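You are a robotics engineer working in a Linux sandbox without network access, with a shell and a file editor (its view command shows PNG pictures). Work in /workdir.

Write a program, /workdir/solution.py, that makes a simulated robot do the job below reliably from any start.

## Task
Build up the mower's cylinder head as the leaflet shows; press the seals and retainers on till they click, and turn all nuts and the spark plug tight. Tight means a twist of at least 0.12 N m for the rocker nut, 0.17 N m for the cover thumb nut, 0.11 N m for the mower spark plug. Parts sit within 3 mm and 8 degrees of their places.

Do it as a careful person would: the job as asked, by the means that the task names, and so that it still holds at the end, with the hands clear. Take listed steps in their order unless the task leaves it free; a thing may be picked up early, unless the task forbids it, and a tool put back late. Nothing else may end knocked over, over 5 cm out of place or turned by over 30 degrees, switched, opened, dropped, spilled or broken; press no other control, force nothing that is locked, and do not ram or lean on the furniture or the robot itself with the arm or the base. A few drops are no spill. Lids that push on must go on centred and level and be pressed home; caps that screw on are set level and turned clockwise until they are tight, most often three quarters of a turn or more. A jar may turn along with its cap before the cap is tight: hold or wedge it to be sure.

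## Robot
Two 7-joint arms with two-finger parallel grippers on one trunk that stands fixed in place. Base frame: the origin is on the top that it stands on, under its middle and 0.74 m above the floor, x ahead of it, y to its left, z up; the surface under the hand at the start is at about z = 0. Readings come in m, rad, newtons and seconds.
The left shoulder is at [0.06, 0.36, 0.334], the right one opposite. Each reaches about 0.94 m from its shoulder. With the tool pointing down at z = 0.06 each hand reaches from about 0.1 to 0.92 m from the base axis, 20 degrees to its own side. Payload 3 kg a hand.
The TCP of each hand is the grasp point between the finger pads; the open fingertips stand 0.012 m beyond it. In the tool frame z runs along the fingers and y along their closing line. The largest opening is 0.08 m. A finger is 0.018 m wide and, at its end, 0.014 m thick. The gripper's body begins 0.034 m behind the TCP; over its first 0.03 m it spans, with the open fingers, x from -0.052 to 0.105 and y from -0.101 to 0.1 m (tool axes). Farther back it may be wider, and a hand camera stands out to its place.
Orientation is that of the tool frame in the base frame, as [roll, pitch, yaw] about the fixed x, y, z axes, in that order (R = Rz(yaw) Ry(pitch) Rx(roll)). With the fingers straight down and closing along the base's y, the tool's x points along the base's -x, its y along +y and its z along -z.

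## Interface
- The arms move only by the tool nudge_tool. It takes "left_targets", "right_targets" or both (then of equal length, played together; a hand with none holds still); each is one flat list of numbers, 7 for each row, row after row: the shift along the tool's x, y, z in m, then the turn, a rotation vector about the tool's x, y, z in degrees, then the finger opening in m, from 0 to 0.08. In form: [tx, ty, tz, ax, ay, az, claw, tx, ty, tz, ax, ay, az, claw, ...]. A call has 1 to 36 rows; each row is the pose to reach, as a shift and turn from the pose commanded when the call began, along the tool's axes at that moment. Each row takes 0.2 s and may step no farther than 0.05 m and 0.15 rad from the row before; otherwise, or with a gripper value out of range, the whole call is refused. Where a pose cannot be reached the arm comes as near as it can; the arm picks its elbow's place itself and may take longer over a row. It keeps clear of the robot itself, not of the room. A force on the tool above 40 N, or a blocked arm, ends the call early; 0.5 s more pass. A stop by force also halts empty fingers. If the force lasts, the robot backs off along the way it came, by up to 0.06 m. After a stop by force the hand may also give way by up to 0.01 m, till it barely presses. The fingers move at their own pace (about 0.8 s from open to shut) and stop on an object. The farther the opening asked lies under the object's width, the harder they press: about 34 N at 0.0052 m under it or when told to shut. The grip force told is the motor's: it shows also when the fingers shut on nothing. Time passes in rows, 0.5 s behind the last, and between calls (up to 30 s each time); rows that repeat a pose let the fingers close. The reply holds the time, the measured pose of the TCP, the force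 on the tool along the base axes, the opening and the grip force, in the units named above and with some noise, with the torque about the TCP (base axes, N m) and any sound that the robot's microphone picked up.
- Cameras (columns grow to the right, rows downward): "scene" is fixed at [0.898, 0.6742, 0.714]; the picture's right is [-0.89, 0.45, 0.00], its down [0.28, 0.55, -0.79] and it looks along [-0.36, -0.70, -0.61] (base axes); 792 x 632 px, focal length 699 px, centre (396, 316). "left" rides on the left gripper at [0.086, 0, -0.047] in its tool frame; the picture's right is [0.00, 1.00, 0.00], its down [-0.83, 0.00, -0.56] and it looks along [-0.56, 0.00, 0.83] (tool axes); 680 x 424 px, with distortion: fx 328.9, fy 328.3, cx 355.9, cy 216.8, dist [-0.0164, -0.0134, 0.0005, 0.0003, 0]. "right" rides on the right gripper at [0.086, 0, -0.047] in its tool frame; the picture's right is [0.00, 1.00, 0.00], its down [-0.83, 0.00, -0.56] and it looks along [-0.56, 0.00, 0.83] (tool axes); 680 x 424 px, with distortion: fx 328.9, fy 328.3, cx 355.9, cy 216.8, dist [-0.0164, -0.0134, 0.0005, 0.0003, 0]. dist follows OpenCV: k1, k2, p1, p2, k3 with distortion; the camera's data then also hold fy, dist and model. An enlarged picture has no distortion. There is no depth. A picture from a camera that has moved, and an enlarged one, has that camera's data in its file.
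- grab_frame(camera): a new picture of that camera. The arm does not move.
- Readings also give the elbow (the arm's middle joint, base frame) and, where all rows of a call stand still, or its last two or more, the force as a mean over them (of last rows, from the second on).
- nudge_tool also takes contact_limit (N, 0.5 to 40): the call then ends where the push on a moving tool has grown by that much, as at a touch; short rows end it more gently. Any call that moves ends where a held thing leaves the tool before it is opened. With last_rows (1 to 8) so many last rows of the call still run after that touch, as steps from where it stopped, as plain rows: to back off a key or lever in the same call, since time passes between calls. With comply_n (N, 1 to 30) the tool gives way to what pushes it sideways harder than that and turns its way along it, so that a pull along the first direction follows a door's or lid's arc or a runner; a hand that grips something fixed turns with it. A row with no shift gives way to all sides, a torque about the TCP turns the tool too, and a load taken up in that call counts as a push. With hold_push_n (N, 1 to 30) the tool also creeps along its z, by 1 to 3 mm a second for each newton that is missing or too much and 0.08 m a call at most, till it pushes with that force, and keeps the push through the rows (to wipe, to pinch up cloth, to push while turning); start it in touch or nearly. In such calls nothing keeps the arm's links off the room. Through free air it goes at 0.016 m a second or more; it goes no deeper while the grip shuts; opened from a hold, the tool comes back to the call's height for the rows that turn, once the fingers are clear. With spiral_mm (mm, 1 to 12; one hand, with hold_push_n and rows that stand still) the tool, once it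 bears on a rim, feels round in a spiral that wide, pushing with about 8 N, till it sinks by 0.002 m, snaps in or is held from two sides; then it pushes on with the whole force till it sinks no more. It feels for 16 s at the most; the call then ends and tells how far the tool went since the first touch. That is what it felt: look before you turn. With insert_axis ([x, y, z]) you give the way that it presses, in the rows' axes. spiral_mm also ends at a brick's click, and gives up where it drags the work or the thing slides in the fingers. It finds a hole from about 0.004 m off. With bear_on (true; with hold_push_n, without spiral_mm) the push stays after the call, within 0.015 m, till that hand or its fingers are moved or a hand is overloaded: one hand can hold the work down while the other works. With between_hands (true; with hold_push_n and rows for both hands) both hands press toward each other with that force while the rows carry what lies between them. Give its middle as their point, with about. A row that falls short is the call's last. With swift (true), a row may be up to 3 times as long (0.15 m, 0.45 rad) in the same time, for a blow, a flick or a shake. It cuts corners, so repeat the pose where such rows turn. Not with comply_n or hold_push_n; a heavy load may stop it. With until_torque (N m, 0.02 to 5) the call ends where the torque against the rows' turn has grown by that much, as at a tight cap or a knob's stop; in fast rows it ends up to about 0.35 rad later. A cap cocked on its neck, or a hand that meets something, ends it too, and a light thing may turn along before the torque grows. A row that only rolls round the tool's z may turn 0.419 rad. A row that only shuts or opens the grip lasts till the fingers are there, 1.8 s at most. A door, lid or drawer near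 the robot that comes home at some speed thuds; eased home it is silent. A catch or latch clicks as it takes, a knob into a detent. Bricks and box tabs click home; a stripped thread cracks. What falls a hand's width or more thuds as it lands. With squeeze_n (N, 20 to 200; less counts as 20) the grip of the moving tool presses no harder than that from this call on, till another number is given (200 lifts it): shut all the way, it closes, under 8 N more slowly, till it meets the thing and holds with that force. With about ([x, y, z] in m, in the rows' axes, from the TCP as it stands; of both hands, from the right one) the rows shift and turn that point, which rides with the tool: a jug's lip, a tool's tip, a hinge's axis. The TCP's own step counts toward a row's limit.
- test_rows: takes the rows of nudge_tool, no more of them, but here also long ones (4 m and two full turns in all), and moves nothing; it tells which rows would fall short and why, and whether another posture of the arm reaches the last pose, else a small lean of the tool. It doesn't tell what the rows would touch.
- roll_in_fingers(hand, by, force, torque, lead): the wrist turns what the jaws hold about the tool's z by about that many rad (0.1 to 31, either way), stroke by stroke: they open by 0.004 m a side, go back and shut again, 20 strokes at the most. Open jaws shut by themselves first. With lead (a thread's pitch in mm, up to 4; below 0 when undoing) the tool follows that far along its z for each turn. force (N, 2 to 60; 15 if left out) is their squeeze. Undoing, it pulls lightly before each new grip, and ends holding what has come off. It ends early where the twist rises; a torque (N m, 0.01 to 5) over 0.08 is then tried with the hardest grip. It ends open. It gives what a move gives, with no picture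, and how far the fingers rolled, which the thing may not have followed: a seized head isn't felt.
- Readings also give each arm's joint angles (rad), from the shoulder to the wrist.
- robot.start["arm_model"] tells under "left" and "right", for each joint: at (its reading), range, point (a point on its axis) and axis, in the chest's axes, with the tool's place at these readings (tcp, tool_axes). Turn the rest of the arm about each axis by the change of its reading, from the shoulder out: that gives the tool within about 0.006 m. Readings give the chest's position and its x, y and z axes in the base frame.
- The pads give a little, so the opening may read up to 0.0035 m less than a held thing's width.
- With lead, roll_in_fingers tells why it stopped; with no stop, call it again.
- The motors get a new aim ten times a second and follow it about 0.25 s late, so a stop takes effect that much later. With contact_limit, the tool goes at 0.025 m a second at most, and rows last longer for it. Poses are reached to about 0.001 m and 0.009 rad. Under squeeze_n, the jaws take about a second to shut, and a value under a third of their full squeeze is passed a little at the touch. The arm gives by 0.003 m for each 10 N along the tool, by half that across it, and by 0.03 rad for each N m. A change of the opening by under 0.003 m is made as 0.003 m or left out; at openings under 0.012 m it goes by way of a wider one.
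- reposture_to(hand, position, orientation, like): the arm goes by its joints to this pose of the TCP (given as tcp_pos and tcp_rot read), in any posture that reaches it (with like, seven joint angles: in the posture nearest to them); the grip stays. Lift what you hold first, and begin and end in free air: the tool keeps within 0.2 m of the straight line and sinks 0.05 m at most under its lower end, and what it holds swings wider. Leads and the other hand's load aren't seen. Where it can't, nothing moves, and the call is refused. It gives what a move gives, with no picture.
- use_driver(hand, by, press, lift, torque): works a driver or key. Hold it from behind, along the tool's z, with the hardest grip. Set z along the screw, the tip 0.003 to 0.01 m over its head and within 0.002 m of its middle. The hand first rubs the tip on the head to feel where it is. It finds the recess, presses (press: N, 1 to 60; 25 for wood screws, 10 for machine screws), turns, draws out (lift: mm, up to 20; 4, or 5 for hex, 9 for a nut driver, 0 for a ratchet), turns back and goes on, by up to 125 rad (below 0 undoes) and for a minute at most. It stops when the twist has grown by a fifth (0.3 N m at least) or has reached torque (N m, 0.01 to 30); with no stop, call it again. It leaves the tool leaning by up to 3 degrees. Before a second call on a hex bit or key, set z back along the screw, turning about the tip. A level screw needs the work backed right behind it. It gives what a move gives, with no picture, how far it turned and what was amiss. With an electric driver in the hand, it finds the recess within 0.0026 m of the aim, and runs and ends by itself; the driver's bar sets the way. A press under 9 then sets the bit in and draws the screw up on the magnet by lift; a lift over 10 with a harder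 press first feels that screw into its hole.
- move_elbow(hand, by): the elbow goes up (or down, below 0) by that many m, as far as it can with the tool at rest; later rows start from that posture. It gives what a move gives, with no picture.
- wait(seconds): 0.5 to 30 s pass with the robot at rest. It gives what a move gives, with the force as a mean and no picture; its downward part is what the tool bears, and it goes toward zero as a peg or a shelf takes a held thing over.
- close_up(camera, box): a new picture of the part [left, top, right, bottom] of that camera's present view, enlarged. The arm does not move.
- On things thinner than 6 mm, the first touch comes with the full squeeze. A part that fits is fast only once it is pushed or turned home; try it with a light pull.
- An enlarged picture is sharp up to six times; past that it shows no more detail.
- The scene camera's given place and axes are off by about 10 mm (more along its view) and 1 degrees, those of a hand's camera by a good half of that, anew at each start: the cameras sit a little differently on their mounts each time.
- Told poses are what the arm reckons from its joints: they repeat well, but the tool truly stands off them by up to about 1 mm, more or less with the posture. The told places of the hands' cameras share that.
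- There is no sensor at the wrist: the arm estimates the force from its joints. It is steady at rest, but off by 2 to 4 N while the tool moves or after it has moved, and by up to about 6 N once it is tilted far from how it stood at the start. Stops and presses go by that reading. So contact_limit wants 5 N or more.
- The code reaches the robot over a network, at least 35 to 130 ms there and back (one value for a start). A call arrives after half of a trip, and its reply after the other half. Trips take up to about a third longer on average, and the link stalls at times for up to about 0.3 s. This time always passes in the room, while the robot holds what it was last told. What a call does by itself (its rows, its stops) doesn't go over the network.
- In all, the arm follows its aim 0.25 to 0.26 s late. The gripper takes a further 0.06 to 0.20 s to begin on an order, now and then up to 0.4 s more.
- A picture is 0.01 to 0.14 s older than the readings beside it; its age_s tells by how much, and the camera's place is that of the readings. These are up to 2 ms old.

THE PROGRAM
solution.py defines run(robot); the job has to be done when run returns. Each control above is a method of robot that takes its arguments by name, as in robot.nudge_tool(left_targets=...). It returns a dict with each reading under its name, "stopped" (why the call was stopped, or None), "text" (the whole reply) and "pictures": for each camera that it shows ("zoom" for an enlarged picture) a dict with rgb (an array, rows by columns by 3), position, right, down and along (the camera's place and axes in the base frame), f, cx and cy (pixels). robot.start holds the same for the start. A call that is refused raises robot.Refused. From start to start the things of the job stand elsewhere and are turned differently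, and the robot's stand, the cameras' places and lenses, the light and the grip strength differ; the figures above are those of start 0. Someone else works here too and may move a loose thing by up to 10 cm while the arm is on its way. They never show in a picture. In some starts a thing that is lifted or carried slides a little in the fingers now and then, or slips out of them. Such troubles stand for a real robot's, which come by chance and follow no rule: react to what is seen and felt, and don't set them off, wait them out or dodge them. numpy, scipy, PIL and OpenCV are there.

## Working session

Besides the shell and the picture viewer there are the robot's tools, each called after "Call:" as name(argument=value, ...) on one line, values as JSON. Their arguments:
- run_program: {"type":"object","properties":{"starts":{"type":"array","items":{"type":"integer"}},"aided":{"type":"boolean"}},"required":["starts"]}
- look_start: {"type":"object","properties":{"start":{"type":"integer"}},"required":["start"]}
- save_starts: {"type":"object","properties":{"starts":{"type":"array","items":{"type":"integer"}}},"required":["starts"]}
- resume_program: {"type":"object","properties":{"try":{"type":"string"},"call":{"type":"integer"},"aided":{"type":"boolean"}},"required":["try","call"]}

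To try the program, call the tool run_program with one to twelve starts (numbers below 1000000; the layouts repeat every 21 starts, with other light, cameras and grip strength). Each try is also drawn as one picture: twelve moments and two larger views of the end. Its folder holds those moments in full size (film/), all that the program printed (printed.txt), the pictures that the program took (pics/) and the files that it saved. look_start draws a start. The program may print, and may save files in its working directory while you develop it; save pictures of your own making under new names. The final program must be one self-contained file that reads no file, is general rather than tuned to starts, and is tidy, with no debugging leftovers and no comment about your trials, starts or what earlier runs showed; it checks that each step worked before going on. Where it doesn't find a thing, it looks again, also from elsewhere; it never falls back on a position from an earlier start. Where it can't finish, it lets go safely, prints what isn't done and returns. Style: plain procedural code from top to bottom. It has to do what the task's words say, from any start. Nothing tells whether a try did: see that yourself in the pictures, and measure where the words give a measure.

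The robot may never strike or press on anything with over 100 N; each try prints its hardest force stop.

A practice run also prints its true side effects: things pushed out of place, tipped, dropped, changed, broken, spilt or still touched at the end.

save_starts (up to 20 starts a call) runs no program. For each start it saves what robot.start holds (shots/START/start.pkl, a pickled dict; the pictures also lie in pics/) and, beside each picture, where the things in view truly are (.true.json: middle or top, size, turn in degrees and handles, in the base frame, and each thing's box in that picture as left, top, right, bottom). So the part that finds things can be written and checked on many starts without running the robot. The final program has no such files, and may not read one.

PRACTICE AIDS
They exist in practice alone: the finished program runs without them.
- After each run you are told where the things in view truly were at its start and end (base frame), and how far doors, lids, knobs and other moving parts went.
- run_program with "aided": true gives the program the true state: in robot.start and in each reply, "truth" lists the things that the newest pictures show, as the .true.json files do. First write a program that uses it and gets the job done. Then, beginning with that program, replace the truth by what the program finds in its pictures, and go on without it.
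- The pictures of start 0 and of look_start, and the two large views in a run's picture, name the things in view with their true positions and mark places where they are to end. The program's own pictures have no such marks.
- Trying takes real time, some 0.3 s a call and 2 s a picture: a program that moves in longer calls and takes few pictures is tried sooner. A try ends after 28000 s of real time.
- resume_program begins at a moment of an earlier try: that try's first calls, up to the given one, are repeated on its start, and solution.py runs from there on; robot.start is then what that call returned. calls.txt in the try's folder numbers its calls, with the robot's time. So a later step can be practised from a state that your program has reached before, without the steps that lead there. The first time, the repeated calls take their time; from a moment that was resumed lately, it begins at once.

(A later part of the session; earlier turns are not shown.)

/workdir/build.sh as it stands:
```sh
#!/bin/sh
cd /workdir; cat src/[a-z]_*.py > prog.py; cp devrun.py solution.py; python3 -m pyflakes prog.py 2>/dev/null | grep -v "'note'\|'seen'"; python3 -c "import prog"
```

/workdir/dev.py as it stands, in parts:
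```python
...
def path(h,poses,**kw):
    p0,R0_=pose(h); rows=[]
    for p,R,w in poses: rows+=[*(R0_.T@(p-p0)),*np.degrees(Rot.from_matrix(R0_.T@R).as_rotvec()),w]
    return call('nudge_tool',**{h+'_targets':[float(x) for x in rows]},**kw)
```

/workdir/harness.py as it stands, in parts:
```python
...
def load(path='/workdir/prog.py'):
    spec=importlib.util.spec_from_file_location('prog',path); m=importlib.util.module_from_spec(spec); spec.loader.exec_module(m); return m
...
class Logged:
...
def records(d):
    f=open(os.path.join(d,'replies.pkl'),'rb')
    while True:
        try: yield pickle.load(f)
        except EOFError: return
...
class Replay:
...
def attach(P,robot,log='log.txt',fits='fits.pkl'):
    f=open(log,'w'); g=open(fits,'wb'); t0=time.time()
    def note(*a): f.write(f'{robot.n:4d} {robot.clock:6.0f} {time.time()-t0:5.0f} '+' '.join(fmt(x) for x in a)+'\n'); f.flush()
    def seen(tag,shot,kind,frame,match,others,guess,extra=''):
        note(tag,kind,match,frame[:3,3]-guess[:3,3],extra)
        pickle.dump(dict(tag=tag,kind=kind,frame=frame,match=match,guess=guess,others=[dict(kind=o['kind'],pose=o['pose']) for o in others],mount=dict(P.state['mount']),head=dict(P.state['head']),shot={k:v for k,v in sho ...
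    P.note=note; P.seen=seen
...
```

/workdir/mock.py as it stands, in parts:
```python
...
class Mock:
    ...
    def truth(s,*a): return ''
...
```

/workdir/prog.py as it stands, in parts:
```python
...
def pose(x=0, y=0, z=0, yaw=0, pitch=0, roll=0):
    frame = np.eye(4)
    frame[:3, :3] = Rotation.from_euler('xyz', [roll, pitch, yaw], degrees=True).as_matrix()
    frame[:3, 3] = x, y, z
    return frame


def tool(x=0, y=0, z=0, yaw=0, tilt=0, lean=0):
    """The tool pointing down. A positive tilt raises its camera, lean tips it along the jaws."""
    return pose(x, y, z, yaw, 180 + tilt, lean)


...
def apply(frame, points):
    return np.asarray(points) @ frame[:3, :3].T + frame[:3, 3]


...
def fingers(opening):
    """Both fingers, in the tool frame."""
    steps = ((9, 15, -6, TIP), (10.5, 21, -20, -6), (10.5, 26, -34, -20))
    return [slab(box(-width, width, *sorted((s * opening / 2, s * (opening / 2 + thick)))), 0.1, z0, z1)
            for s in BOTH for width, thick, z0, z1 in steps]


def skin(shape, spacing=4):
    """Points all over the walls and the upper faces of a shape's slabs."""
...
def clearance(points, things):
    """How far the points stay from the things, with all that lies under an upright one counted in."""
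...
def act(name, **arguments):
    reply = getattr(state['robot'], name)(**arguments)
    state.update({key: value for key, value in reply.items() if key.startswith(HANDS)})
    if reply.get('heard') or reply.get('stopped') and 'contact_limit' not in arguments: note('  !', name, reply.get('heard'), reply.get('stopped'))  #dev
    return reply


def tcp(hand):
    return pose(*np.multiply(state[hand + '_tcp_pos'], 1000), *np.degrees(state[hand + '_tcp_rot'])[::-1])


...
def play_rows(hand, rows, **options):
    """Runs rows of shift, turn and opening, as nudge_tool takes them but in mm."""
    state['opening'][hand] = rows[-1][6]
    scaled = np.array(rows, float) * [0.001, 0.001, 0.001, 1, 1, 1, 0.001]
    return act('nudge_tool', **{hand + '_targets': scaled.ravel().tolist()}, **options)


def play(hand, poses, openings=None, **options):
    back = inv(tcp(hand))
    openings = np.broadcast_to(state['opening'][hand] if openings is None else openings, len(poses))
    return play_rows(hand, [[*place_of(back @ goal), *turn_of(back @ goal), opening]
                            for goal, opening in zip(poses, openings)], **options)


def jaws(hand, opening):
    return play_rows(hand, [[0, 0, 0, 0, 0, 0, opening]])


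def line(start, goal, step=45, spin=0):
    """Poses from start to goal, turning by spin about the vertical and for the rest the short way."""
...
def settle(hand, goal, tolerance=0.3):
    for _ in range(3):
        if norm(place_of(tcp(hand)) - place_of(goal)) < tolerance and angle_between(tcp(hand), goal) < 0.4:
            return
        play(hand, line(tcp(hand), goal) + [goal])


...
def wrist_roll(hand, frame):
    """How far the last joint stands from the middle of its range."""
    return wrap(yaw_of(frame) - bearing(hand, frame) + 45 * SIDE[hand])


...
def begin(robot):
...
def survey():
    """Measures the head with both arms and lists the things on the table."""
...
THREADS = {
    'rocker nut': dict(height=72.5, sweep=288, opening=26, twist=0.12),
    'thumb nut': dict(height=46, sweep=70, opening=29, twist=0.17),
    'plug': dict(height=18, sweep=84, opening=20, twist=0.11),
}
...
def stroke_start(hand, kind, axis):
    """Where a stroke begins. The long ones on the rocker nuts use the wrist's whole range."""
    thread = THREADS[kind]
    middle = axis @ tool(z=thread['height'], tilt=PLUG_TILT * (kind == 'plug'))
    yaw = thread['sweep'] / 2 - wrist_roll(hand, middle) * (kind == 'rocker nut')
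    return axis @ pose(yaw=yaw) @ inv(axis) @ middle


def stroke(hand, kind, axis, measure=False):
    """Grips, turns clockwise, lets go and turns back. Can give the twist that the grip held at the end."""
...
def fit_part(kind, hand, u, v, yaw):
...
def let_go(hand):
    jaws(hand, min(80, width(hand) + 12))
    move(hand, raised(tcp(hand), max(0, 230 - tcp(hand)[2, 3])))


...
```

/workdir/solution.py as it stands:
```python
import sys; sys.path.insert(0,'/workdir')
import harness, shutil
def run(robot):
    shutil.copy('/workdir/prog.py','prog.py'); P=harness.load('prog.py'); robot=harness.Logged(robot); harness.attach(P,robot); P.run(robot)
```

```bash
cd /workdir; grep -n "twist\|STEP\|TROUBLE" runs/020_start9/log.txt | cut -c1-150 | awk '{ $2="";$3="";$4=""; print }' | sed -n '14,110p' | cut -c1-130
```

```text
195:    twist 0.06 -0.03 16.70 [([415, -34, 146], 168.0, 0, [139, 154])]
196:    twist 0.02 -0.17 17.00 [([415, -34, 146], 38.0, 0, [139, 154])]
197:    twist 0.11 -0.17 17.00 [([415, -34, 146], 36.0, 0, [139, 154])]
198:    twist 0.11 -0.02 17.00 [([415, -34, 146], 34.0, 0, [139, 154])]
199:    twist 0.25 0.06 17.00 [([415, -34, 146], 32.0, 0, [139, 154])]
203:    STEP rocker nut left 0 -26 0
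215:    twist 0.20 0.12 16.50 [([415, -86, 146], -161.0, 0, [139, 154]), ([415, -34, 146], 32.0, 0, [139, 154])]
216:    twist 0.26 0.25 16.50 [([415, -86, 146], -163.0, 0, [139, 154]), ([415, -34, 146], 32.0, 0, [139, 154])]
217:    twist 0.23 0.03 16.50 [([415, -86, 146], -164.0, 0, [139, 154]), ([415, -34, 146], 32.0, 0, [139, 154])]
221:    STEP gasket right 0 0 90
228:    TROUBLE the gasket is not in the hand [([280, -284, 18], 108.0, 0, [16, 20])]
236:    TROUBLE the gasket is not in the hand [([280, -284, 18], 108.0, 0, [16, 20])]
244:    TROUBLE the gasket is not in the hand [([280, -284, 18], 108.0, 0, [16, 20])]
246:    STEP cover right 0 0 90
259:    STEP thumb nut right 0 -80 90
271:    twist -0.02 0.01 21.30 [([415, -140, 110], -162.0, 0, [94, 126])]
272:    twist -0.05 0.05 21.30 [([415, -140, 110], 128.0, 0, [94, 126])]
273:    twist -0.01 0.00 21.10 [([415, -140, 110], 58.0, 0, [94, 126])]
274:    twist -0.05 0.03 21.10 [([415, -140, 110], -12.0, 0, [94, 126])]
275:    twist -0.10 0.08 20.80 [([415, -140, 109], -82.0, 0, [93, 125])]
276:    twist -0.04 0.12 20.80 [([415, -140, 109], -153.0, 0, [93, 125])]
277:    twist -0.01 0.07 21.30 [([415, -140, 109], 137.0, 0, [93, 125])]
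278:    twist 0.24 0.33 21.30 [([415, -140, 109], 114.0, 0, [93, 125])]
279:    twist 0.17 0.23 21.30 [([415, -140, 109], 114.0, 0, [93, 125])]
280:    twist 0.12 0.11 21.30 [([415, -140, 109], 114.0, 0, [93, 125])]
281:    twist 0.11 0.18 21.30 [([415, -140, 109], 114.0, 0, [93, 125])]
282:    twist 0.22 0.25 21.30 [([415, -140, 109], 114.0, 0, [93, 125])]
283:    twist 0.17 0.18 21.30 [([415, -140, 109], 114.0, 0, [93, 125])]
284:    twist 0.12 0.11 21.30 [([415, -140, 109], 114.0, 0, [93, 125])]
285:    twist 0.17 0.19 21.30 [([415, -140, 109], 114.0, 0, [93, 125])]
286:    twist 0.31 0.35 21.30 [([415, -140, 109], 114.0, 0, [93, 125])]
287:    twist 0.11 0.20 21.30 [([415, -140, 109], 114.0, 0, [93, 125])]
288:    twist 0.17 0.25 21.30 [([415, -140, 109], 114.0, 0, [93, 125])]
289:    twist 0.22 0.20 21.30 [([415, -140, 109], 114.0, 0, [93, 125])]
290:    twist 0.25 0.33 21.30 [([415, -140, 109], 114.0, 0, [93, 125])]
294:    STEP thumb nut left 0 80 -90
306:    twist -0.01 -0.07 21.30 [([415, 20, 110], -140.0, 0, [94, 126]), ([415, -140, 109], 114.0, 0, [93, 125])]
307:    twist 0.01 -0.08 21.30 [([415, 20, 110], 151.0, 0, [94, 126]), ([415, -140, 109], 114.0, 0, [93, 125])]
308:    twist 0.02 -0.10 20.80 [([415, 20, 110], 80.0, 0, [94, 126]), ([415, -140, 109], 114.0, 0, [93, 125])]
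309:    twist 0.06 -0.16 20.80 [([415, 20, 110], 10.0, 0, [94, 126]), ([415, -140, 109], 114.0, 0, [93, 125])]
310:    twist 0.07 -0.27 20.80 [([415, 20, 109], -61.0, 0, [93, 125]), ([415, -140, 109], 114.0, 0, [93, 125])]
311:    twist -0.01 -0.19 20.80 [([415, 20, 109], -131.0, 0, [93, 125]), ([415, -140, 109], 114.0, 0, [93, 125])]
312:    twist 0.12 -0.15 21.30 [([415, 20, 109], 159.0, 0, [93, 125]), ([415, -140, 109], 114.0, 0, [93, 125])]
313:    twist 0.33 0.21 20.80 [([415, 20, 109], 141.0, 0, [93, 125]), ([415, -140, 109], 114.0, 0, [93, 125])]
314:    twist 0.17 0.16 20.80 [([415, 20, 109], 141.0, 0, [93, 125]), ([415, -140, 109], 114.0, 0, [93, 125])]
315:    twist 0.25 0.01 20.80 [([415, 20, 109], 141.0, 0, [93, 125]), ([415, -140, 109], 114.0, 0, [93, 125])]
319:    STEP plug left 94 0 0
344:    TROUBLE the thread of the plug does not take [([505, -56, 89], -161.0, 57, [59, 119])]
349:    TROUBLE no plug is to be found [([615, -63, 10], 127.0, 90, [0, 21])]
354:    TROUBLE no plug is to be found [([615, -63, 10], 127.0, 90, [0, 21])]
```

```bash
cd /workdir; cat > yawtrack.py <<'E'
import harness,sys,numpy as np
d,name,y=sys.argv[1],sys.argv[2],float(sys.argv[3]); n=0; out=[]; tot=None; last=None
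for nm,kw,r in harness.records('runs/'+d):
    if nm=='start' or 'refused' in r: continue
    n+=1
    T=[t for t in r.get('truth') or [] if name in t['name'] and abs(t['centre'][1]*1000-y)<4 and .05<t['centre'][2]<.16 and 0.40<t['centre'][0]<.52]
    if T:
        t=T[0]
        if last is None: tot=0
        else:
            dlt=(last-t['yaw'])%360
            if dlt>330: dlt-=360
            tot+=dlt
        if last!=t['yaw'] or not out: out.append(f"{n}:{t['yaw']:.0f}/{tot:.0f}/{t['foot_top_z'][0]*1000:.0f}")
        last=t['yaw']
print(d,name,y,' '.join(out))
E
python yawtrack.py 020_start1 thumb -40; python yawtrack.py 020_start1 thumb 120; python yawtrack.py 020_start9 thumb -140;  python yawtrack.py 020_start9 thumb 20; for y in 66 14; do python yawtrack.py 020_start1 "rocker nut" $y; done;  for y in -34 -86; do python yawtrack.py 020_start9 "rocker nut" $y; done; python yawtrack.py 020_start1 "plug" 40; python - <<'E'
import harness
for nm,kw,r in harness.records('/workdir/runs/020_start9'):
    if r.get('truth') and any('thumb' in t['name'] and t['centre'][2]>.09 for t in r['truth']): print([t for t in r['truth'] if 'thumb' in t['name']][0]); print(r['text'][:1500]); break
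E
```

```text
020_start1 thumb -40.0 524:113/0/113 530:78/35/99 536:17/96/99 537:-48/161/99 539:-117/230/98 540:173/300/98 541:108/365/98 542:39/434/98 543:-29/502/98 547:-93/566/97 550:-156/629/97 551:139/694/97 554:70/763/97 555:1/832/97 556:-68/901/96 558:-136/969/96 560:159/1034/96 562:90/1103/96 563:20/1173/96 564:-46/1239/96 567:-116/1309/95 568:176/1377/95 569:108/1445/95 570:41/1512/95 571:-24/1577/95 572:-94/1647/94 573:-164/1717/94 574:-163/1716/94 577:127/1786/94 578:126/1787/94 580:57/1856/94 583:-13/1926/94 586:-83/1996/93 589:-153/2066/93 592:136/2137/93 597:75/2198/93 600:60/2213/93 601:61/2212/93 603:51/2222/93 609:49/2224/93 613:48/2225/93 626:43/2230/93 628:44/2229/93 649:43/2230/93 650:44/2229/93 652:43/2230/93 805:44/2229/93
020_start1 thumb 120.0 
020_start9 thumb -140.0 559:114/0/113 561:113/1/102 563:114/0/103 565:79/35/99 571:15/99/99 572:-54/168/98 573:-124/238/98 574:171/303/98 578:103/371/98 579:36/438/98 580:-27/501/98 581:-93/567/97 582:-162/636/97 583:130/704/97 584:67/767/97 585:-2/836/97 586:-71/905/96 587:-138/972/96 588:163/1031/96 589:94/1100/96 590:24/1170/96 591:-46/1240/96 592:-107/1301/95 594:-176/1370/95 596:115/1439/95 597:45/1509/95 598:-22/1576/95 599:-92/1646/94 600:-162/1716/94 605:128/1786/94 608:58/1856/94 611:-12/1926/94 615:-82/1996/93 621:-153/2067/93 624:137/2137/93 629:114/2160/93
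020_start9 thumb 20.0 686:141/0/113 692:106/35/99 697:45/96/99 698:-23/164/99 700:-89/230/98 702:-158/299/98 704:136/365/98 707:67/434/98 708:2/499/98 709:-66/567/97 711:-132/633/97 715:157/704/97 717:87/774/97 719:20/841/97 720:-45/906/96 721:-115/976/96 722:178/1043/96 723:112/1109/96 727:43/1178/96 728:-24/1245/96 730:-89/1310/95 731:-159/1380/95 735:134/1447/95 737:70/1511/95 738:0/1581/95 740:-69/1650/94 741:-140/1721/94 744:151/1790/94 747:81/1860/94 748:80/1861/94 750:10/1931/94 753:-61/2002/93 756:-131/2072/93 759:159/2142/93 762:141/2160/93
020_start1 rocker nut 66.0 345:167/0/148 348:168/-1/145 349:72/95/144 353:151/376/144 356:-137/664/143 359:-55/942/142 362:20/1227/141 365:98/1509/141 368:168/1799/140 369:-119/2086/139 372:-133/2100/139 376:-134/2101/139 380:-135/2102/139 386:-136/2103/139 392:-137/2104/139 399:-138/2105/139
020_start1 rocker nut 14.0 416:144/0/148 420:48/96/144 425:126/378/144 426:-155/659/143 430:-85/949/142 431:-14/1238/141 433:56/1528/140 434:134/1810/140 435:-156/2100/139 438:-158/2102/139 441:-159/2103/139 444:-161/2105/139 450:-163/2107/139 454:-164/2108/139 457:-165/2109/139
020_start9 rocker nut -34.0 384:102/0/148 385:101/1/148 386:102/0/147 387:104/-2/145 388:9/93/144 393:86/376/144 394:158/664/143 396:-128/950/142 398:-46/1228/141 400:26/1516/141 401:98/1804/140 402:168/2094/139 406:38/2224/139 409:36/2226/139 412:34/2228/139 415:32/2230/139
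020_start9 rocker nut -86.0 432:141/0/148 435:142/-1/145 436:46/95/144 441:118/383/144 445:-165/666/143 447:-92/953/142 451:-19/1240/141 454:52/1529/140 455:123/1818/140 458:-161/2102/139 461:-163/2104/139 467:-164/2105/139
020_start1 plug 40.0 
{'name': 'cover thumb nut', 'centre': [0.56, -0.142, 0.016], 'size': [0.023, 0.023, 0.032], 'yaw': 50.0, 'tilt': 0, 'foot_top_z': [0.0, 0.032]}
clock: 853.0
left_tcp_pos: [0.4506, 0.4299, 0.3398]
left_tcp_rot: [3.14, 0.002, -3.141]
left_ft_force: [-1.0, -0.3, -0.8]
left_moment: [0.03, -0.04, 0.12]
left_gripper_width: 0.0624
left_grasp_force: 0.0
left_joint angles: [-0.813, -0.565, 0.578, 2.515, 0.328, 1.133, -0.452]
left_elbow: [0.0169, 0.2489, 0.6378]
right_tcp_pos: [0.4138, -0.1395, 0.1502]
right_tcp_rot: [-3.14, -0.008, -1.56]
right_ft_force: [-2.1, -0.1, 0.7]
right_moment: [-0.08, -0.24, 0.13]
right_gripper_width: 0.0216
right_grasp_force: 44.6
right_joint angles: [1.115, -0.044, -0.565, 2.672, -0.066, 0.511, -0.972]
right_elbow: [0.124, -0.329, 0.653]
right joints allow a turn about the tool's z of: [2.967, -2.618]
chest position: [-0.0002, 0.0001, 0.3342]
chest axes: [[1.0, 0.0, 0.0], [0.0, 1.0, 0.0], [0.0, 0.0, 1.0]]
```

```bash
cd /workdir; cat runs/017_start0/solution.py | cut -c1-200; cut -c1-230 runs/017_start0/printed.txt | sed 's/wall.*//' | tail -62
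```

```text
import sys; sys.path.insert(0,'/workdir')
from dev import *
import dev
def run(robot):
    init(robot); h='right'
    dev.H0[:]=[.41583,-.061,.085]
    try:
        settle()
        sh('first',turn(h,35,0,n=2),T('thumb'),h)
        turn(h,0,.03); p=hp(0,-.08,.034+.012); sh('low',goto(h,p,ori(90),.03,step=.003,contact_limit=8),h=h)
        for s in (1,-1):
            sh('probe',turn(h,s*80,.03,n=20,until_torque=.4),h=h); goto(h,p,ori(90),.03)
        for k in range(40):
            q=hp(0,-.08,.012+max(.034,.0146+.022-k*.0002))
            P=[(q,ori(90+35),.029)] if k else []
            if k==0: goto(h,q,ori(125),.029)
            r=call('nudge_tool',right_targets=[float(x) for x in [0,0,0,0,0,0,0]+[x for i in (1,2,3) for x in (0,0,0,0,0,70*i/3,0)]+[0,0,0,0,0,70,.029]+[x for i in (2,1,0) for x in (0,0,.0002*(k<13),0
            if k%4==0 or k>27: sh(f'stroke{k}',r,T('thumb'),h)
        turn(h,0,0)
        M=[turn(h,3,0) for i in range(24)]; print([m['right_moment'][2] for m in M],[m['right_gripper_width'] for m in M],T('thumb'))
        turn(h,0,.029); turn(h,-72,.029,n=3)
        M=[turn(h,6,.029) for i in range(12)]; print([m['right_moment'][2] for m in M])
        rel(h,[0,-.02,.1],.029,n=3); goto(h,[.45,-.38,.35],ori(0),.08)
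        h='left'; dev.H0[:]=[.41583,-.06012,.0855]
        c=np.array([.3733,.375,.074]); R=ori(0,35)
        goto(h,c+[0,0,.12],R,.03); snap(h,box(345,200,2),'plug above'); goto(h,c+[0,0,.04],R,.03); sh('down',exact(h,c,R,.03)); snap(h,box(345,300,1.8),'p open')
        sh('shut',rel(h,[0,0,0],0,hold=2),T('spark',h)); sh('lift',rel(h,[0,0,.16],0,n=6),T('spark',h)); snap(h,box(345,300,1.8),'p held')
        goto(h,hp(.094,0,.16),R,0); goto(h,hp(.094,0,.05),R,0); sh('hover',exact(h,hp(.094,0,-.020+.048),R,0),T('spark',h)); snap(h,box(345,300,1.8),'p hover')
        sh('desc',rel(h,[0,0,-.02],0,n=5,contact_limit=6),T('spark',h)); snap(h,box(345,300,1.8),'p desc')
    finally: save()
first 104.1 [ 414.4 -140.9  133.5] yaw 55.2 q7 -0.403 F [-4.4, 2.2, 2.3] M [0.11, 0.08, 0.13] w 0.0213   [([0.415, -0.14, 0.115], 119.0, 0, [0.099, 0.131])] 
low 107.7 [ 417.8 -141.6  131.2] yaw 90.0 q7 -1.019 F [0.0, 0.6, 1.6] M [-0.13, 0.06, -0.08] w 0.0294    
probe 111.2 [ 416.4 -143.2  131.1] yaw 37.5 q7 -0.119 F [-0.1, -0.4, 1.2] M [-0.09, -0.1, 0.0] w 0.0297  stopped in row 14 (right hand): the torque grew by the amount asked; t  
probe 118.5 [ 421.3 -145.2  131.4] yaw 161.1 q7 -2.304 F [1.3, -1.1, 1.6] M [-0.15, 0.14, -0.2] w 0.0294  stopped in row 19 (right hand): the torque grew by the amount asked; t  
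stroke0 125.4 [ 416.4 -140.7  133.4] yaw 125.7 q7 -1.637 F [-0.6, 0.6, 1.2] M [-0.2, -0.2, -0.01] w 0.0283   [([0.415, -0.14, 0.115], 57.0, 0, [0.099, 0.131])] 
stroke4 136.6 [ 415.8 -141.3  132.6] yaw 125.5 q7 -1.637 F [0.0, -0.5, 0.9] M [0.07, -0.07, 0.2] w 0.0287   [([0.415, -0.14, 0.114], 145.0, 0, [0.098, 0.13])] 
stroke8 146.9 [ 415.8 -141.7  131.7] yaw 125.9 q7 -1.648 F [0.2, 0.3, 1.4] M [-0.18, 0.02, -0.05] w 0.0283   [([0.415, -0.14, 0.113], -128.0, 0, [0.097, 0.129])] 
stroke12 157.4 [ 415.9 -141.7  130.8] yaw 125.8 q7 -1.648 F [1.2, 0.7, 0.8] M [-0.19, 0.26, -0.01] w 0.0287   [([0.415, -0.14, 0.112], -35.0, 0, [0.096, 0.128])] 
stroke16 168.2 [ 415.7 -141.5  130.5] yaw 125.6 q7 -1.639 F [0.8, 0.3, 2.1] M [-0.09, 0.05, 0.02] w 0.0287   [([0.415, -0.14, 0.112], 53.0, 0, [0.096, 0.128])] 
stroke20 179.0 [ 415.6 -141.4  131. ] yaw 125.6 q7 -1.641 F [0.1, -0.6, 1.3] M [-0.11, 0.0, 0.0] w 0.0283   [([0.415, -0.14, 0.111], 149.0, 0, [0.095, 0.127])] 
stroke24 189.9 [ 415.5 -141.8  131. ] yaw 125.3 q7 -1.627 F [0.6, -0.1, 0.5] M [-0.09, 0.14, -0.21] w 0.0283   [([0.415, -0.14, 0.11], -130.0, 0, [0.094, 0.126])] 
stroke28 200.9 [ 415.8 -142.   130.9] yaw 125.9 q7 -1.641 F [1.5, -0.6, 0.8] M [-0.03, 0.19, 0.0] w 0.0283   [([0.415, -0.14, 0.109], -41.0, 0, [0.093, 0.125])] 
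stroke29 203.6 [ 415.7 -140.9  131.8] yaw 125.5 q7 -1.644 F [0.7, 1.3, 1.1] M [-0.22, 0.03, 0.04] w 0.0294   [([0.415, -0.14, 0.109], -110.0, 0, [0.093, 0.125])] 
stroke30 206.3 [ 415.7 -141.3  131.5] yaw 125.8 q7 -1.642 F [0.7, 1.2, 1.0] M [-0.26, 0.21, -0.1] w 0.0294   [([0.415, -0.14, 0.109], -179.0, 0, [0.093, 0.125])] 
stroke31 209.0 [ 415.8 -141.3  130.5] yaw 125.4 q7 -1.63 F [0.6, 0.8, 1.4] M [-0.22, 0.12, -0.1] w 0.0287   [([0.415, -0.14, 0.109], 130.0, 0, [0.093, 0.125])] 
stroke32 211.8 [ 415.6 -141.7  131. ] yaw 125.7 q7 -1.635 F [0.9, 0.4, 2.4] M [-0.06, -0.09, 0.11] w 0.029   [([0.415, -0.14, 0.109], 127.0, 0, [0.093, 0.125])] 
stroke33 214.7 [ 416.  -141.6  131. ] yaw 125.7 q7 -1.646 F [0.8, 0.9, 2.2] M [-0.19, 0.05, -0.02] w 0.0287   [([0.415, -0.14, 0.109], 113.0, 0, [0.093, 0.125])] 
stroke34 217.4 [ 415.9 -141.6  130.5] yaw 125.5 q7 -1.634 F [0.7, 0.6, 2.4] M [-0.28, 0.0, 0.07] w 0.0287   [([0.415, -0.14, 0.109], 106.0, 0, [0.093, 0.125])] 
stroke35 220.1 [ 415.8 -141.6  130.5] yaw 125.5 q7 -1.632 F [-0.6, -0.7, 2.0] M [0.02, 0.03, -0.19] w 0.0287   [([0.415, -0.14, 0.109], 100.0, 0, [0.093, 0.125])] 
stroke36 222.7 [ 415.6 -141.3  130.7] yaw 125.7 q7 -1.635 F [0.9, -0.1, 1.4] M [-0.04, 0.12, 0.02] w 0.0287   [([0.415, -0.14, 0.109], 97.0, 0, [0.093, 0.125])] 
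stroke37 225.4 [ 415.8 -141.1  130.8] yaw 125.4 q7 -1.63 F [0.7, 0.8, 1.3] M [-0.12, 0.21, 0.08] w 0.0287   [([0.415, -0.14, 0.109], 95.0, 0, [0.093, 0.125])] 
stroke38 228.1 [ 416.  -141.3  130.8] yaw 125.6 q7 -1.642 F [-0.2, 0.7, 1.7] M [-0.19, 0.04, 0.04] w 0.029   [([0.415, -0.14, 0.109], 94.0, 0, [0.093, 0.125])] 
stroke39 230.9 [ 415.9 -141.5  130.6] yaw 125.5 q7 -1.632 F [-0.2, 1.4, 1.3] M [-0.24, 0.04, 0.0] w 0.0287   [([0.415, -0.14, 0.109], 92.0, 0, [0.093, 0.125])] 
[0.02, 0.09, 0.02, 0.08, 0.04, -0.08, -0.01, 0.21, 0.12, 0.09, 0.03, 0.0, -0.06, -0.01, 0.06, 0.1, 0.02, 0.14, 0.1, 0.0, -0.02, 0.12, 0.09, 0.16] [0.0213, 0.0213, 0.0213, 0.0213, 0.0213, 0.0213, 0.0213, 0.0213, 0.0213, 0.0213, 0.0
[0.06, 0.13, 0.1, 0.01, -0.1, -0.14, -0.05, -0.1, -0.14, -0.06, -0.09, -0.01]
down 271.9 [373.1 375.5  75.6] yaw -0.2 q7 -0.065 F [0.6, -0.5, 9.6] M [-0.39, -0.35, 0.18] w 0.0297    
shut 273.6 [373.1 375.4  75.4] yaw -0.0 q7 -0.059 F [0.7, 0.3, 8.9] M [-0.53, -0.24, 0.26] w 0.0119   [] 
lift 275.4 [372.6 373.1 233.3] yaw 0.7 q7 0.014 F [1.0, -0.9, -0.8] M [0.32, 0.05, 0.11] w 0.0119   [] 
hover 283.1 [509.9 -59.8 113.2] yaw -0.0 q7 0.553 F [0.9, -0.7, 0.9] M [0.11, -0.12, 0.07] w 0.0119   [] 
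desc 284.7 [509.8 -60.2 104.4] yaw 0.1 q7 0.553 F [0.5, -0.7, 1.9] M [0.24, 0.05, 0.3] w 0.0119  stopped in row 4 (left hand): the force on the tool changed by as much [] 
```

```bash
cd /workdir; python - <<'E'
import harness,numpy as np
n=0; last=None
for nm,kw,r in harness.records('/workdir/runs/020_start1'):
    if nm=='start' or 'refused' in r: continue
    n+=1
    if n>690:
        T=[(t['name'][-4:],[round(c*1000) for c in t['centre']],t['yaw']) for t in r.get('truth') or [] if 'thumb' in t['name'] or 'plug' in t['name']]
        if T!=last: print(n,nm,T,round(np.degrees(r['left_tcp_rot'][2])),r['left_gripper_width'])
        last=T
E
```

```text
691 nudge_tool [(' nut', [415, -40, 109], 43.0)] 180 0.0265
805 nudge_tool [(' nut', [415, -40, 109], 44.0)] 56 0.0213
```

```bash
cd /workdir; python - <<'E'
import harness,numpy as np
for d,lo,hi in(('020_start1',280,470),('020_start9',320,480)):
  n=0; last={}
  print(d)
  for nm,kw,r in harness.records('/workdir/runs/'+d):
    if nm=='start' or 'refused' in r: continue
    n+=1
    if lo<n<hi:
        for t in r.get('truth') or []:
            if t['centre'][2]>.06 and t['centre'][2]<.14 and .39<t['centre'][0]<.45 and any(k in t['name'] for k in('rocker arm','pushrod','retainer')):
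                k=(t['name'],round(t['centre'][1]*1000/50+.2)); v=([round(c*1000) for c in t['centre']],t['yaw'] if 'arm' in t['name'] else 0,t['tilt'],[round(c*1000) for c in t['foot_top_z']])
                if last.get(k)!=v: print(' ',n,t['name'][-8:],*v)
                last[k]=v
    if n==hi: print({t['name']:t['size'] for t in r['truth']})
E
```

```text
020_start1
  281 pushrod [440, 14, 136] 0 0 [90, 183]
  281 pushrod [439, 66, 82] 0 0 [35, 129]
  282 pushrod [440, 14, 82] 0 1 [35, 129]
  283 pushrod [439, 14, 82] 0 0 [35, 129]
  304 cker arm [412, 66, 134] 90.0 0 [124, 143]
  326 cker arm [413, 14, 134] 90.0 0 [124, 143]
  369 cker arm [412, 66, 133] 90.0 0 [124, 143]
  435 cker arm [413, 14, 133] 90.0 0 [124, 143]
  450 cker arm [413, 14, 133] 89.0 0 [124, 143]
{'valve spring': [0.025, 0.024, 0.03], 'pushrod': [0.006, 0.006, 0.094], 'rocker arm': [0.022, 0.07, 0.019], 'guide plate': [0.076, 0.044, 0.019], 'cork gasket': [0.184, 0.12, 0.004], 'rocker cover': [0.184, 0.12, 0.097], 'stem seal': [0.015, 0.014, 0.012], 'spring retainer': [0.025, 0.024, 0.01], 'rocker nut': [0.018, 0.017, 0.015], 'cover thumb nut': [0.023, 0.023, 0.032]}
020_start9
  321 pushrod [438, -86, 82] 0 0 [35, 129]
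  321 pushrod [439, -34, 82] 0 0 [35, 129]
  343 cker arm [413, -34, 133] 90.0 1 [124, 143]
  365 cker arm [413, -86, 134] 90.0 0 [124, 143]
  366 cker arm [412, -86, 134] 90.0 0 [124, 143]
  406 pushrod [439, -34, 82] 0 0 [35, 128]
  406 cker arm [413, -34, 133] 90.0 1 [123, 143]
  458 cker arm [412, -86, 133] 90.0 0 [124, 143]
{'valve spring': [0.025, 0.024, 0.03], 'pushrod': [0.006, 0.006, 0.094], 'rocker arm': [0.022, 0.07, 0.019], 'guide plate': [0.076, 0.044, 0.019], 'cork gasket': [0.184, 0.12, 0.004], 'rocker cover': [0.184, 0.12, 0.097], 'stem seal': [0.015, 0.014, 0.012], 'spring retainer': [0.025, 0.024, 0.01], 'rocker nut': [0.018, 0.017, 0.015], 'cover thumb nut': [0.023, 0.023, 0.032]}
```

```bash
cd /workdir; python - <<'E'
import harness,numpy as np
P=harness.load()
things=[dict(kind='cover',pose=P.pose(0,0,89)),dict(kind='head',pose=P.pose(0,0,85))]
for h in (48,46,44,42,40,38,36,34):
    print(h,[ (a,round(P.clearance(P.apply(P.tool(0,-80,85+h,90+a),np.vstack([P.skin(P.fingers(29)),P.PALM])),things),1)) for a in (0,10,15,20,25,30,35,40,45,50)])
E
ls runs/020_start1/film | head -20; grep -n "grab_frame\|close_up" runs/020_start1/calls.txt | sed -n '/^5[0-9][0-9]:/p;/^6[0-9][0-9]:/p'
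```

```text
48 [(0, np.float64(13.0)), (10, np.float64(6.1)), (15, np.float64(3.0)), (20, np.float64(3.0)), (25, np.float64(3.0)), (30, np.float64(3.0)), (35, np.float64(2.1)), (40, 0.0), (45, 0.0), (50, 0.0)]
46 [(0, np.float64(12.0)), (10, np.float64(6.1)), (15, np.float64(1.9)), (20, np.float64(1.0)), (25, np.float64(1.0)), (30, np.float64(1.0)), (35, np.float64(1.0)), (40, 0.0), (45, 0.0), (50, 0.0)]
44 [(0, np.float64(10.0)), (10, np.float64(6.1)), (15, np.float64(1.9)), (20, 0.0), (25, 0.0), (30, 0.0), (35, 0.0), (40, 0.0), (45, 0.0), (50, 0.0)]
42 [(0, np.float64(8.0)), (10, np.float64(6.1)), (15, np.float64(1.9)), (20, 0.0), (25, 0.0), (30, 0.0), (35, 0.0), (40, 0.0), (45, 0.0), (50, 0.0)]
40 [(0, np.float64(6.0)), (10, np.float64(6.0)), (15, np.float64(1.9)), (20, 0.0), (25, 0.0), (30, 0.0), (35, 0.0), (40, 0.0), (45, 0.0), (50, 0.0)]
38 [(0, np.float64(4.0)), (10, np.float64(4.0)), (15, np.float64(1.9)), (20, 0.0), (25, 0.0), (30, 0.0), (35, 0.0), (40, 0.0), (45, 0.0), (50, 0.0)]
36 [(0, np.float64(2.0)), (10, np.float64(2.0)), (15, np.float64(1.9)), (20, 0.0), (25, 0.0), (30, 0.0), (35, 0.0), (40, 0.0), (45, 0.0), (50, 0.0)]
34 [(0, 0.0), (10, 0.0), (15, 0.0), (20, 0.0), (25, 0.0), (30, 0.0), (35, 0.0), (40, 0.0), (45, 0.0), (50, 0.0)]
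00_0s.png
01_58s.png
02_110s.png
03_153s.png
04_244s.png
05_380s.png
06_587s.png
07_766s.png
08_948s.png
09_1111s.png
10_1370s.png
11_1684s.png
501:501 788.3 s close_up
503:503 791.6 s close_up
510:510 800.7 s close_up
512:512 805.3 s grab_frame
513:513 805.8 s close_up
515:515 810.9 s close_up
523:523 818.7 s close_up
525:525 821.8 s close_up
693:693 1086.7 s close_up
696:696 1095.1 s grab_frame
697:697 1095.4 s close_up
699:699 1100.5 s close_up
```

```bash
cd /workdir; cat > exp1.py <<'E'
import numpy as np
from numpy.linalg import inv
def go(P,robot):
    S=P.state; note=P.note
    P.begin(robot); S['wanted']={'rack'}|{s[0] for s in P.STEPS}; P.survey()
    class Tot:
        def __init__(s,kind,axis): s.kind=kind; s.axis=axis; s.last=None; s.t=0
        def __call__(s):
            T=[t for t in robot.truth(s.kind) if np.hypot(*(np.array(t[0][:2])-s.axis[:2,3]))<6]
            if not T: return None
            y=T[0][1]
            if s.last is not None: s.t+=(s.last-y+60)%360-60
            s.last=y; return round(s.t)
    def pull(hand,n=10):
        P.jaws(hand,0); P.play_rows(hand,[[0]*7]*3); z=P.tcp(hand)[2,3]; f=S[hand+'_ft_force'][2]; o=[]
        for i in range(n):
            P.play_rows(hand,[[0,0,-2,0,0,0,0]]); o.append((round(P.tcp(hand)[2,3]-z,1),round(S[hand+'_ft_force'][2]-f,1)))
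            if o[-1][0]>5 or o[-1][1]<-33: break
        P.act('wait',seconds=2); o.append(('w',round(P.tcp(hand)[2,3]-z,1),round(S[hand+'_ft_force'][2]-f,1)))
        note('PULL',' '.join(str(tuple(float(v) if v!='w' else v for v in x)) for x in o)); P.jaws(hand,29)
    def start_thread(hand,kind,held,axis):
        tot=S['tot']=Tot(kind,axis)
        if tot() is None: P.act('grab_frame',camera='scene'); tot()
        start=P.tcp(hand); sweep = 96 if kind == 'rocker nut' else 35
        P.play(hand, [axis @ P.pose(yaw=-turn) @ inv(axis) @ start for turn in np.linspace(0, sweep, sweep // 8 + 2)[1:]])
        note('grip force',S[hand+'_grasp_force'],tot())
    def st(hand,axis,h,sweep,rate,yaw0=None,sign=1,**kw):
        g=axis@P.tool(z=h,yaw=sign*sweep/2)
        P.settle(hand,g,0.7); turns=sign*np.linspace(0,sweep,int(np.ceil(sweep/rate))+1)
        r=P.play_rows(hand,[[0,0,0,0,0,t,0] for t in turns],**kw); m=S[hand+'_moment'][2]
        P.jaws(hand,29); m-=S[hand+'_moment'][2]
        return f"{S['tot']()}/{m:.2f}"+('!' if r['stopped'] else '')
    def screw(hand,kind,axis):
        tot=S['tot']; thread=P.THREADS[kind]
        P.jaws(hand,thread['opening']); start=P.stroke_start(hand,kind,axis)
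        P.play(hand,P.line(P.tcp(hand),start,spin=P.wrist_roll(hand,start)-P.wrist_roll(hand,P.tcp(hand))))
        o=[]
        for c in range({'rocker nut':12,'thumb nut':38,'plug':32}[kind]):
            tw=P.stroke(hand,kind,axis,False); o.append(tot())
        note('RUN',kind,str(o[-14:]))
        if kind=='rocker nut':
            note('held',[st(hand,axis,72.5,48,24) for i in range(8)])
            note('held deep',[st(hand,axis,68,48,24) for i in range(8)])
            P.settle(hand,axis@P.tool(z=69)); pull(hand)
        if kind=='thumb nut':
            def undo():
                while tot()>2165: st(hand,axis,46,30,15,sign=-1)
                return tot()
            P.settle(hand,axis@P.tool(z=46))
            for h,sw,rate in ((46,70,24),(46,70,6),(46,26,24),(42,26,24),(39,26,24),(36,26,24),(39,26,3)):
                u=undo(); P.settle(hand,axis@P.tool(z=46)); P.settle(hand,axis@P.tool(z=h))
                note('VAR',h,sw,rate,u,' '.join(st(hand,axis,h,sw,rate) for i in range(9 if sw<30 else 6)))
                P.settle(hand,axis@P.tool(z=h)); P.settle(hand,axis@P.tool(z=46))
            P.settle(hand,axis@P.tool(z=39)); pull(hand,16); P.settle(hand,axis@P.tool(z=45)); pull(hand,16)
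            P.settle(hand,axis@P.tool(z=46)); u=undo(); P.settle(hand,axis@P.tool(z=46,yaw=30))
            r=P.act('roll_in_fingers',hand=hand,by=1.0,force=15,torque=.25,lead=1.0); note('roll',u,tot(),str({k:v for k,v in r.items() if not k.startswith(('left','right','chest','truth','text','pict'))}))
    P.start_thread=start_thread; P.screw=screw
    for step in (('rocker nut','left',0,26,0),('gasket','right',0,0,90),('cover','right',0,0,90),('thumb nut','right',0,-80,90)):
        note('STEP',*step)
        for i in range(3):
            try: P.fit_part(*step); break
            except P.Trouble as t:
                note('TROUBLE',t)
                for h in P.HANDS: P.let_go(h)
E
cat > exprun.py <<'E'
import sys; sys.path.insert(0,'/workdir')
import harness, shutil
def run(robot):
    shutil.copy('/workdir/prog.py','prog.py'); shutil.copy('/workdir/EXP.py','exp.py'); P=harness.load('prog.py'); robot=harness.Logged(robot); harness.attach(P,robot); harness.load('exp.py').go(P,robot)
E
./build.sh; sed 's/EXP/exp1/' exprun.py > solution.py
```

```text
(no output)
```

Call:
run_program(starts=[1,22,43,64], aided=true)

```text
start 1: the program ran to its end; ended at 304 s after 187 calls; force stops 0; side effects: none; picture: runs/021_start1/film.png
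truly, at the start (base frame, m): valve spring middle [0.592, 0.129, 0.015], turned 84.0 degrees; pushrod middle [0.393, 0.287, 0.055], turned 100.0 degrees; rocker arm middle [0.628, 0.331, 0.01], turned 61.0 degrees; valve spring middle [0.549, 0.298, 0.015], turned 97.0 degrees; pushrod middle [0.385, 0.329, 0.055], turned 100.0 degrees; rocker arm middle [0.519, 0.447, 0.01], turned 104.0 degrees; guide plate middle [0.628, 0.051, 0.01], turned 56.0 degrees; cork gasket middle [0.408, -0.306, 0.018], turned 96.0 degrees; rocker cover middle [0.567, -0.257, 0.049], turned 89.0 degrees; stem seal middle [0.649, 0.149, 0.006], turned 62.0 degrees; spring retainer middle [0.528, 0.183, 0.005], turned 114.0 degrees; rocker nut middle [0.408, 0.226, 0.008], turned 74.0 degrees; cover thumb nut middle [0.62, -0.108, 0.016], turned 93.0 degrees; stem seal middle [0.661, 0.223, 0.006], turned 124.0 degrees; spring retainer middle [0.494, 0.245, 0.005], turned 56.0 degrees; rocker nut middle [0.468, 0.292, 0.008], turned 117.0 degrees
truly, at the end (base frame, m): valve spring middle [0.592, 0.129, 0.015], turned 84.0 degrees; pushrod middle [0.393, 0.287, 0.055], turned 100.0 degrees; rocker arm middle [0.628, 0.331, 0.01], turned 61.0 degrees; valve spring middle [0.549, 0.298, 0.015], turned 97.0 degrees; pushrod middle [0.385, 0.329, 0.055], turned 100.0 degrees; rocker arm middle [0.519, 0.447, 0.01], turned 104.0 degrees; guide plate middle [0.628, 0.051, 0.01], turned 56.0 degrees; cork gasket middle [0.408, -0.306, 0.018], turned 96.0 degrees; rocker cover middle [0.567, -0.257, 0.049], turned 89.0 degrees; stem seal middle [0.649, 0.149, 0.006], turned 62.0 degrees; spring retainer middle [0.528, 0.183, 0.005], turned 114.0 degrees; rocker nut middle [0.408, 0.226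, 0.008], turned 74.0 degrees; cover thumb nut middle [0.62, -0.108, 0.016], turned 93.0 degrees; stem seal middle [0.661, 0.223, 0.006], turned 124.0 degrees; spring retainer middle [0.494, 0.245, 0.005], turned 56.0 degrees; rocker nut middle [0.415, 0.066, 0.146], turned 168.0 degrees

start 22: the program ran to its end; ended at 319 s after 211 calls; force stops 0; side effects: none; picture: runs/021_start22/film.png
truly, at the start (base frame, m): valve spring middle [0.592, 0.129, 0.015], turned 84.0 degrees; pushrod middle [0.393, 0.287, 0.055], turned 100.0 degrees; rocker arm middle [0.628, 0.331, 0.01], turned 61.0 degrees; valve spring middle [0.549, 0.298, 0.015], turned 97.0 degrees; pushrod middle [0.385, 0.329, 0.055], turned 100.0 degrees; rocker arm middle [0.519, 0.447, 0.01], turned 104.0 degrees; guide plate middle [0.628, 0.051, 0.01], turned 56.0 degrees; cork gasket middle [0.408, -0.306, 0.018], turned 96.0 degrees; rocker cover middle [0.567, -0.257, 0.049], turned 89.0 degrees; stem seal middle [0.649, 0.148, 0.006], turned 62.0 degrees; spring retainer middle [0.528, 0.183, 0.005], turned 114.0 degrees; rocker nut middle [0.408, 0.226, 0.008], turned 74.0 degrees; cover thumb nut middle [0.62, -0.108, 0.016], turned 93.0 degrees; stem seal middle [0.661, 0.223, 0.006], turned 124.0 degrees; spring retainer middle [0.494, 0.245, 0.005], turned 56.0 degrees; rocker nut middle [0.468, 0.292, 0.008], turned 117.0 degrees
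truly, at the end (base frame, m): valve spring middle [0.592, 0.129, 0.015], turned 84.0 degrees; pushrod middle [0.393, 0.287, 0.055], turned 100.0 degrees; rocker arm middle [0.628, 0.331, 0.01], turned 61.0 degrees; valve spring middle [0.549, 0.298, 0.015], turned 97.0 degrees; pushrod middle [0.385, 0.329, 0.055], turned 100.0 degrees; rocker arm middle [0.519, 0.447, 0.01], turned 104.0 degrees; guide plate middle [0.628, 0.051, 0.01], turned 56.0 degrees; cork gasket middle [0.408, -0.306, 0.018], turned 96.0 degrees; rocker cover middle [0.567, -0.257, 0.049], turned 89.0 degrees; stem seal middle [0.649, 0.148, 0.006], turned 62.0 degrees; spring retainer middle [0.528, 0.183, 0.005], turned 114.0 degrees; rocker nut middle [0.408, 0.226, 0.008], turned 74.0 degrees; cover thumb nut middle [0.62, -0.108, 0.016], turned 93.0 degrees; stem seal middle [0.661, 0.223, 0.006], turned 124.0 degrees; spring retainer middle [0.494, 0.245, 0.005], turned 56.0 degrees; rocker nut middle [0.415, 0.066, 0.146], turned 167.0 degrees

start 43: the program ran to its end; ended at 322 s after 206 calls; force stops 0; side effects: none; picture: runs/021_start43/film.png
truly, at the start (base frame, m): valve spring middle [0.592, 0.129, 0.015], turned 84.0 degrees; pushrod middle [0.393, 0.287, 0.055], turned 100.0 degrees; rocker arm middle [0.628, 0.331, 0.01], turned 61.0 degrees; valve spring middle [0.549, 0.298, 0.015], turned 97.0 degrees; pushrod middle [0.385, 0.329, 0.055], turned 100.0 degrees; rocker arm middle [0.519, 0.447, 0.01], turned 104.0 degrees; guide plate middle [0.628, 0.051, 0.01], turned 56.0 degrees; cork gasket middle [0.408, -0.306, 0.018], turned 96.0 degrees; rocker cover middle [0.567, -0.257, 0.049], turned 89.0 degrees; stem seal middle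 [0.649, 0.149, 0.006], turned 62.0 degrees; spring retainer middle [0.528, 0.183, 0.005], turned 114.0 degrees; rocker nut middle [0.408, 0.226, 0.008], turned 74.0 degrees; cover thumb nut middle [0.62, -0.108, 0.016], turned 93.0 degrees; stem seal middle [0.661, 0.223, 0.006], turned 124.0 degrees; spring retainer middle [0.494, 0.245, 0.005], turned 56.0 degrees; rocker nut middle [0.468, 0.292, 0.008], turned 117.0 degrees
truly, at the end (base frame, m): valve spring middle [0.592, 0.129, 0.015], turned 84.0 degrees; pushrod middle [0.393, 0.287, 0.055], turned 100.0 degrees; rocker arm middle [0.628, 0.331, 0.01], turned 61.0 degrees; valve spring middle [0.549, 0.298, 0.015], turned 97.0 degrees; pushrod middle [0.385, 0.329, 0.055], turned 100.0 degrees; rocker arm middle [0.519, 0.447, 0.01], turned 104.0 degrees; guide plate middle [0.628, 0.051, 0.01], turned 56.0 degrees; cork gasket middle [0.408, -0.306, 0.018], turned 96.0 degrees; rocker cover middle [0.567, -0.257, 0.049], turned 89.0 degrees; stem seal middle [0.649, 0.149, 0.006], turned 62.0 degrees; spring retainer middle [0.528, 0.183, 0.005], turned 114.0 degrees; rocker nut middle [0.408, 0.226, 0.008], turned 74.0 degrees; cover thumb nut middle [0.62, -0.108, 0.016], turned 93.0 degrees; stem seal middle [0.661, 0.223, 0.006], turned 124.0 degrees; spring retainer middle [0.494, 0.245, 0.005], turned 56.0 degrees; rocker nut middle [0.415, 0.066, 0.146], turned 170.0 degrees

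start 64: the program ran to its end; ended at 317 s after 211 calls; force stops 0; side effects: none; picture: runs/021_start64/film.png
truly, at the start (base frame, m): valve spring middle [0.592, 0.129, 0.015], turned 84.0 degrees; pushrod middle [0.393, 0.287, 0.055], turned 100.0 degrees; rocker arm middle [0.628, 0.331, 0.01], turned 61.0 degrees; valve spring middle [0.549, 0.298, 0.015], turned 97.0 degrees; pushrod middle [0.385, 0.329, 0.055], turned 100.0 degrees; rocker arm middle [0.519, 0.447, 0.01], turned 104.0 degrees; guide plate middle [0.628, 0.051, 0.01], turned 56.0 degrees; cork gasket middle [0.408, -0.306, 0.018], turned 96.0 degrees; rocker cover middle [0.567, -0.257, 0.049], turned 89.0 degrees; stem seal middle [0.649, 0.149, 0.006], turned 62.0 degrees; spring retainer middle [0.528, 0.183, 0.005], turned 114.0 degrees; rocker nut middle [0.408, 0.226, 0.008], turned 74.0 degrees; cover thumb nut middle [0.62, -0.108, 0.016], turned 93.0 degrees; stem seal middle [0.661, 0.223, 0.006], turned 124.0 degrees; spring retainer middle [0.494, 0.245, 0.005], turned 56.0 degrees; rocker nut middle [0.468, 0.292, 0.008], turned 117.0 degrees
truly, at the end (base frame, m): valve spring middle [0.592, 0.129, 0.015], turned 84.0 degrees; pushrod middle [0.393, 0.287, 0.055], turned 100.0 degrees; rocker arm middle [0.628, 0.331, 0.01], turned 61.0 degrees; valve spring middle [0.549, 0.298, 0.015], turned 97.0 degrees; pushrod middle [0.385, 0.329, 0.055], turned 100.0 degrees; rocker arm middle [0.519, 0.447, 0.01], turned 104.0 degrees; guide plate middle [0.628, 0.051, 0.01], turned 56.0 degrees; cork gasket middle [0.408, -0.306, 0.018], turned 96.0 degrees; rocker cover middle [0.567, -0.257, 0.049], turned 89.0 degrees; stem seal middle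 [0.649, 0.149, 0.006], turned 62.0 degrees; spring retainer middle [0.528, 0.183, 0.005], turned 114.0 degrees; rocker nut middle [0.408, 0.226, 0.008], turned 74.0 degrees; cover thumb nut middle [0.62, -0.108, 0.016], turned 93.0 degrees; stem seal middle [0.661, 0.223, 0.006], turned 124.0 degrees; spring retainer middle [0.494, 0.245, 0.005], turned 56.0 degrees; rocker nut middle [0.415, 0.066, 0.146], turned 166.0 degrees
```

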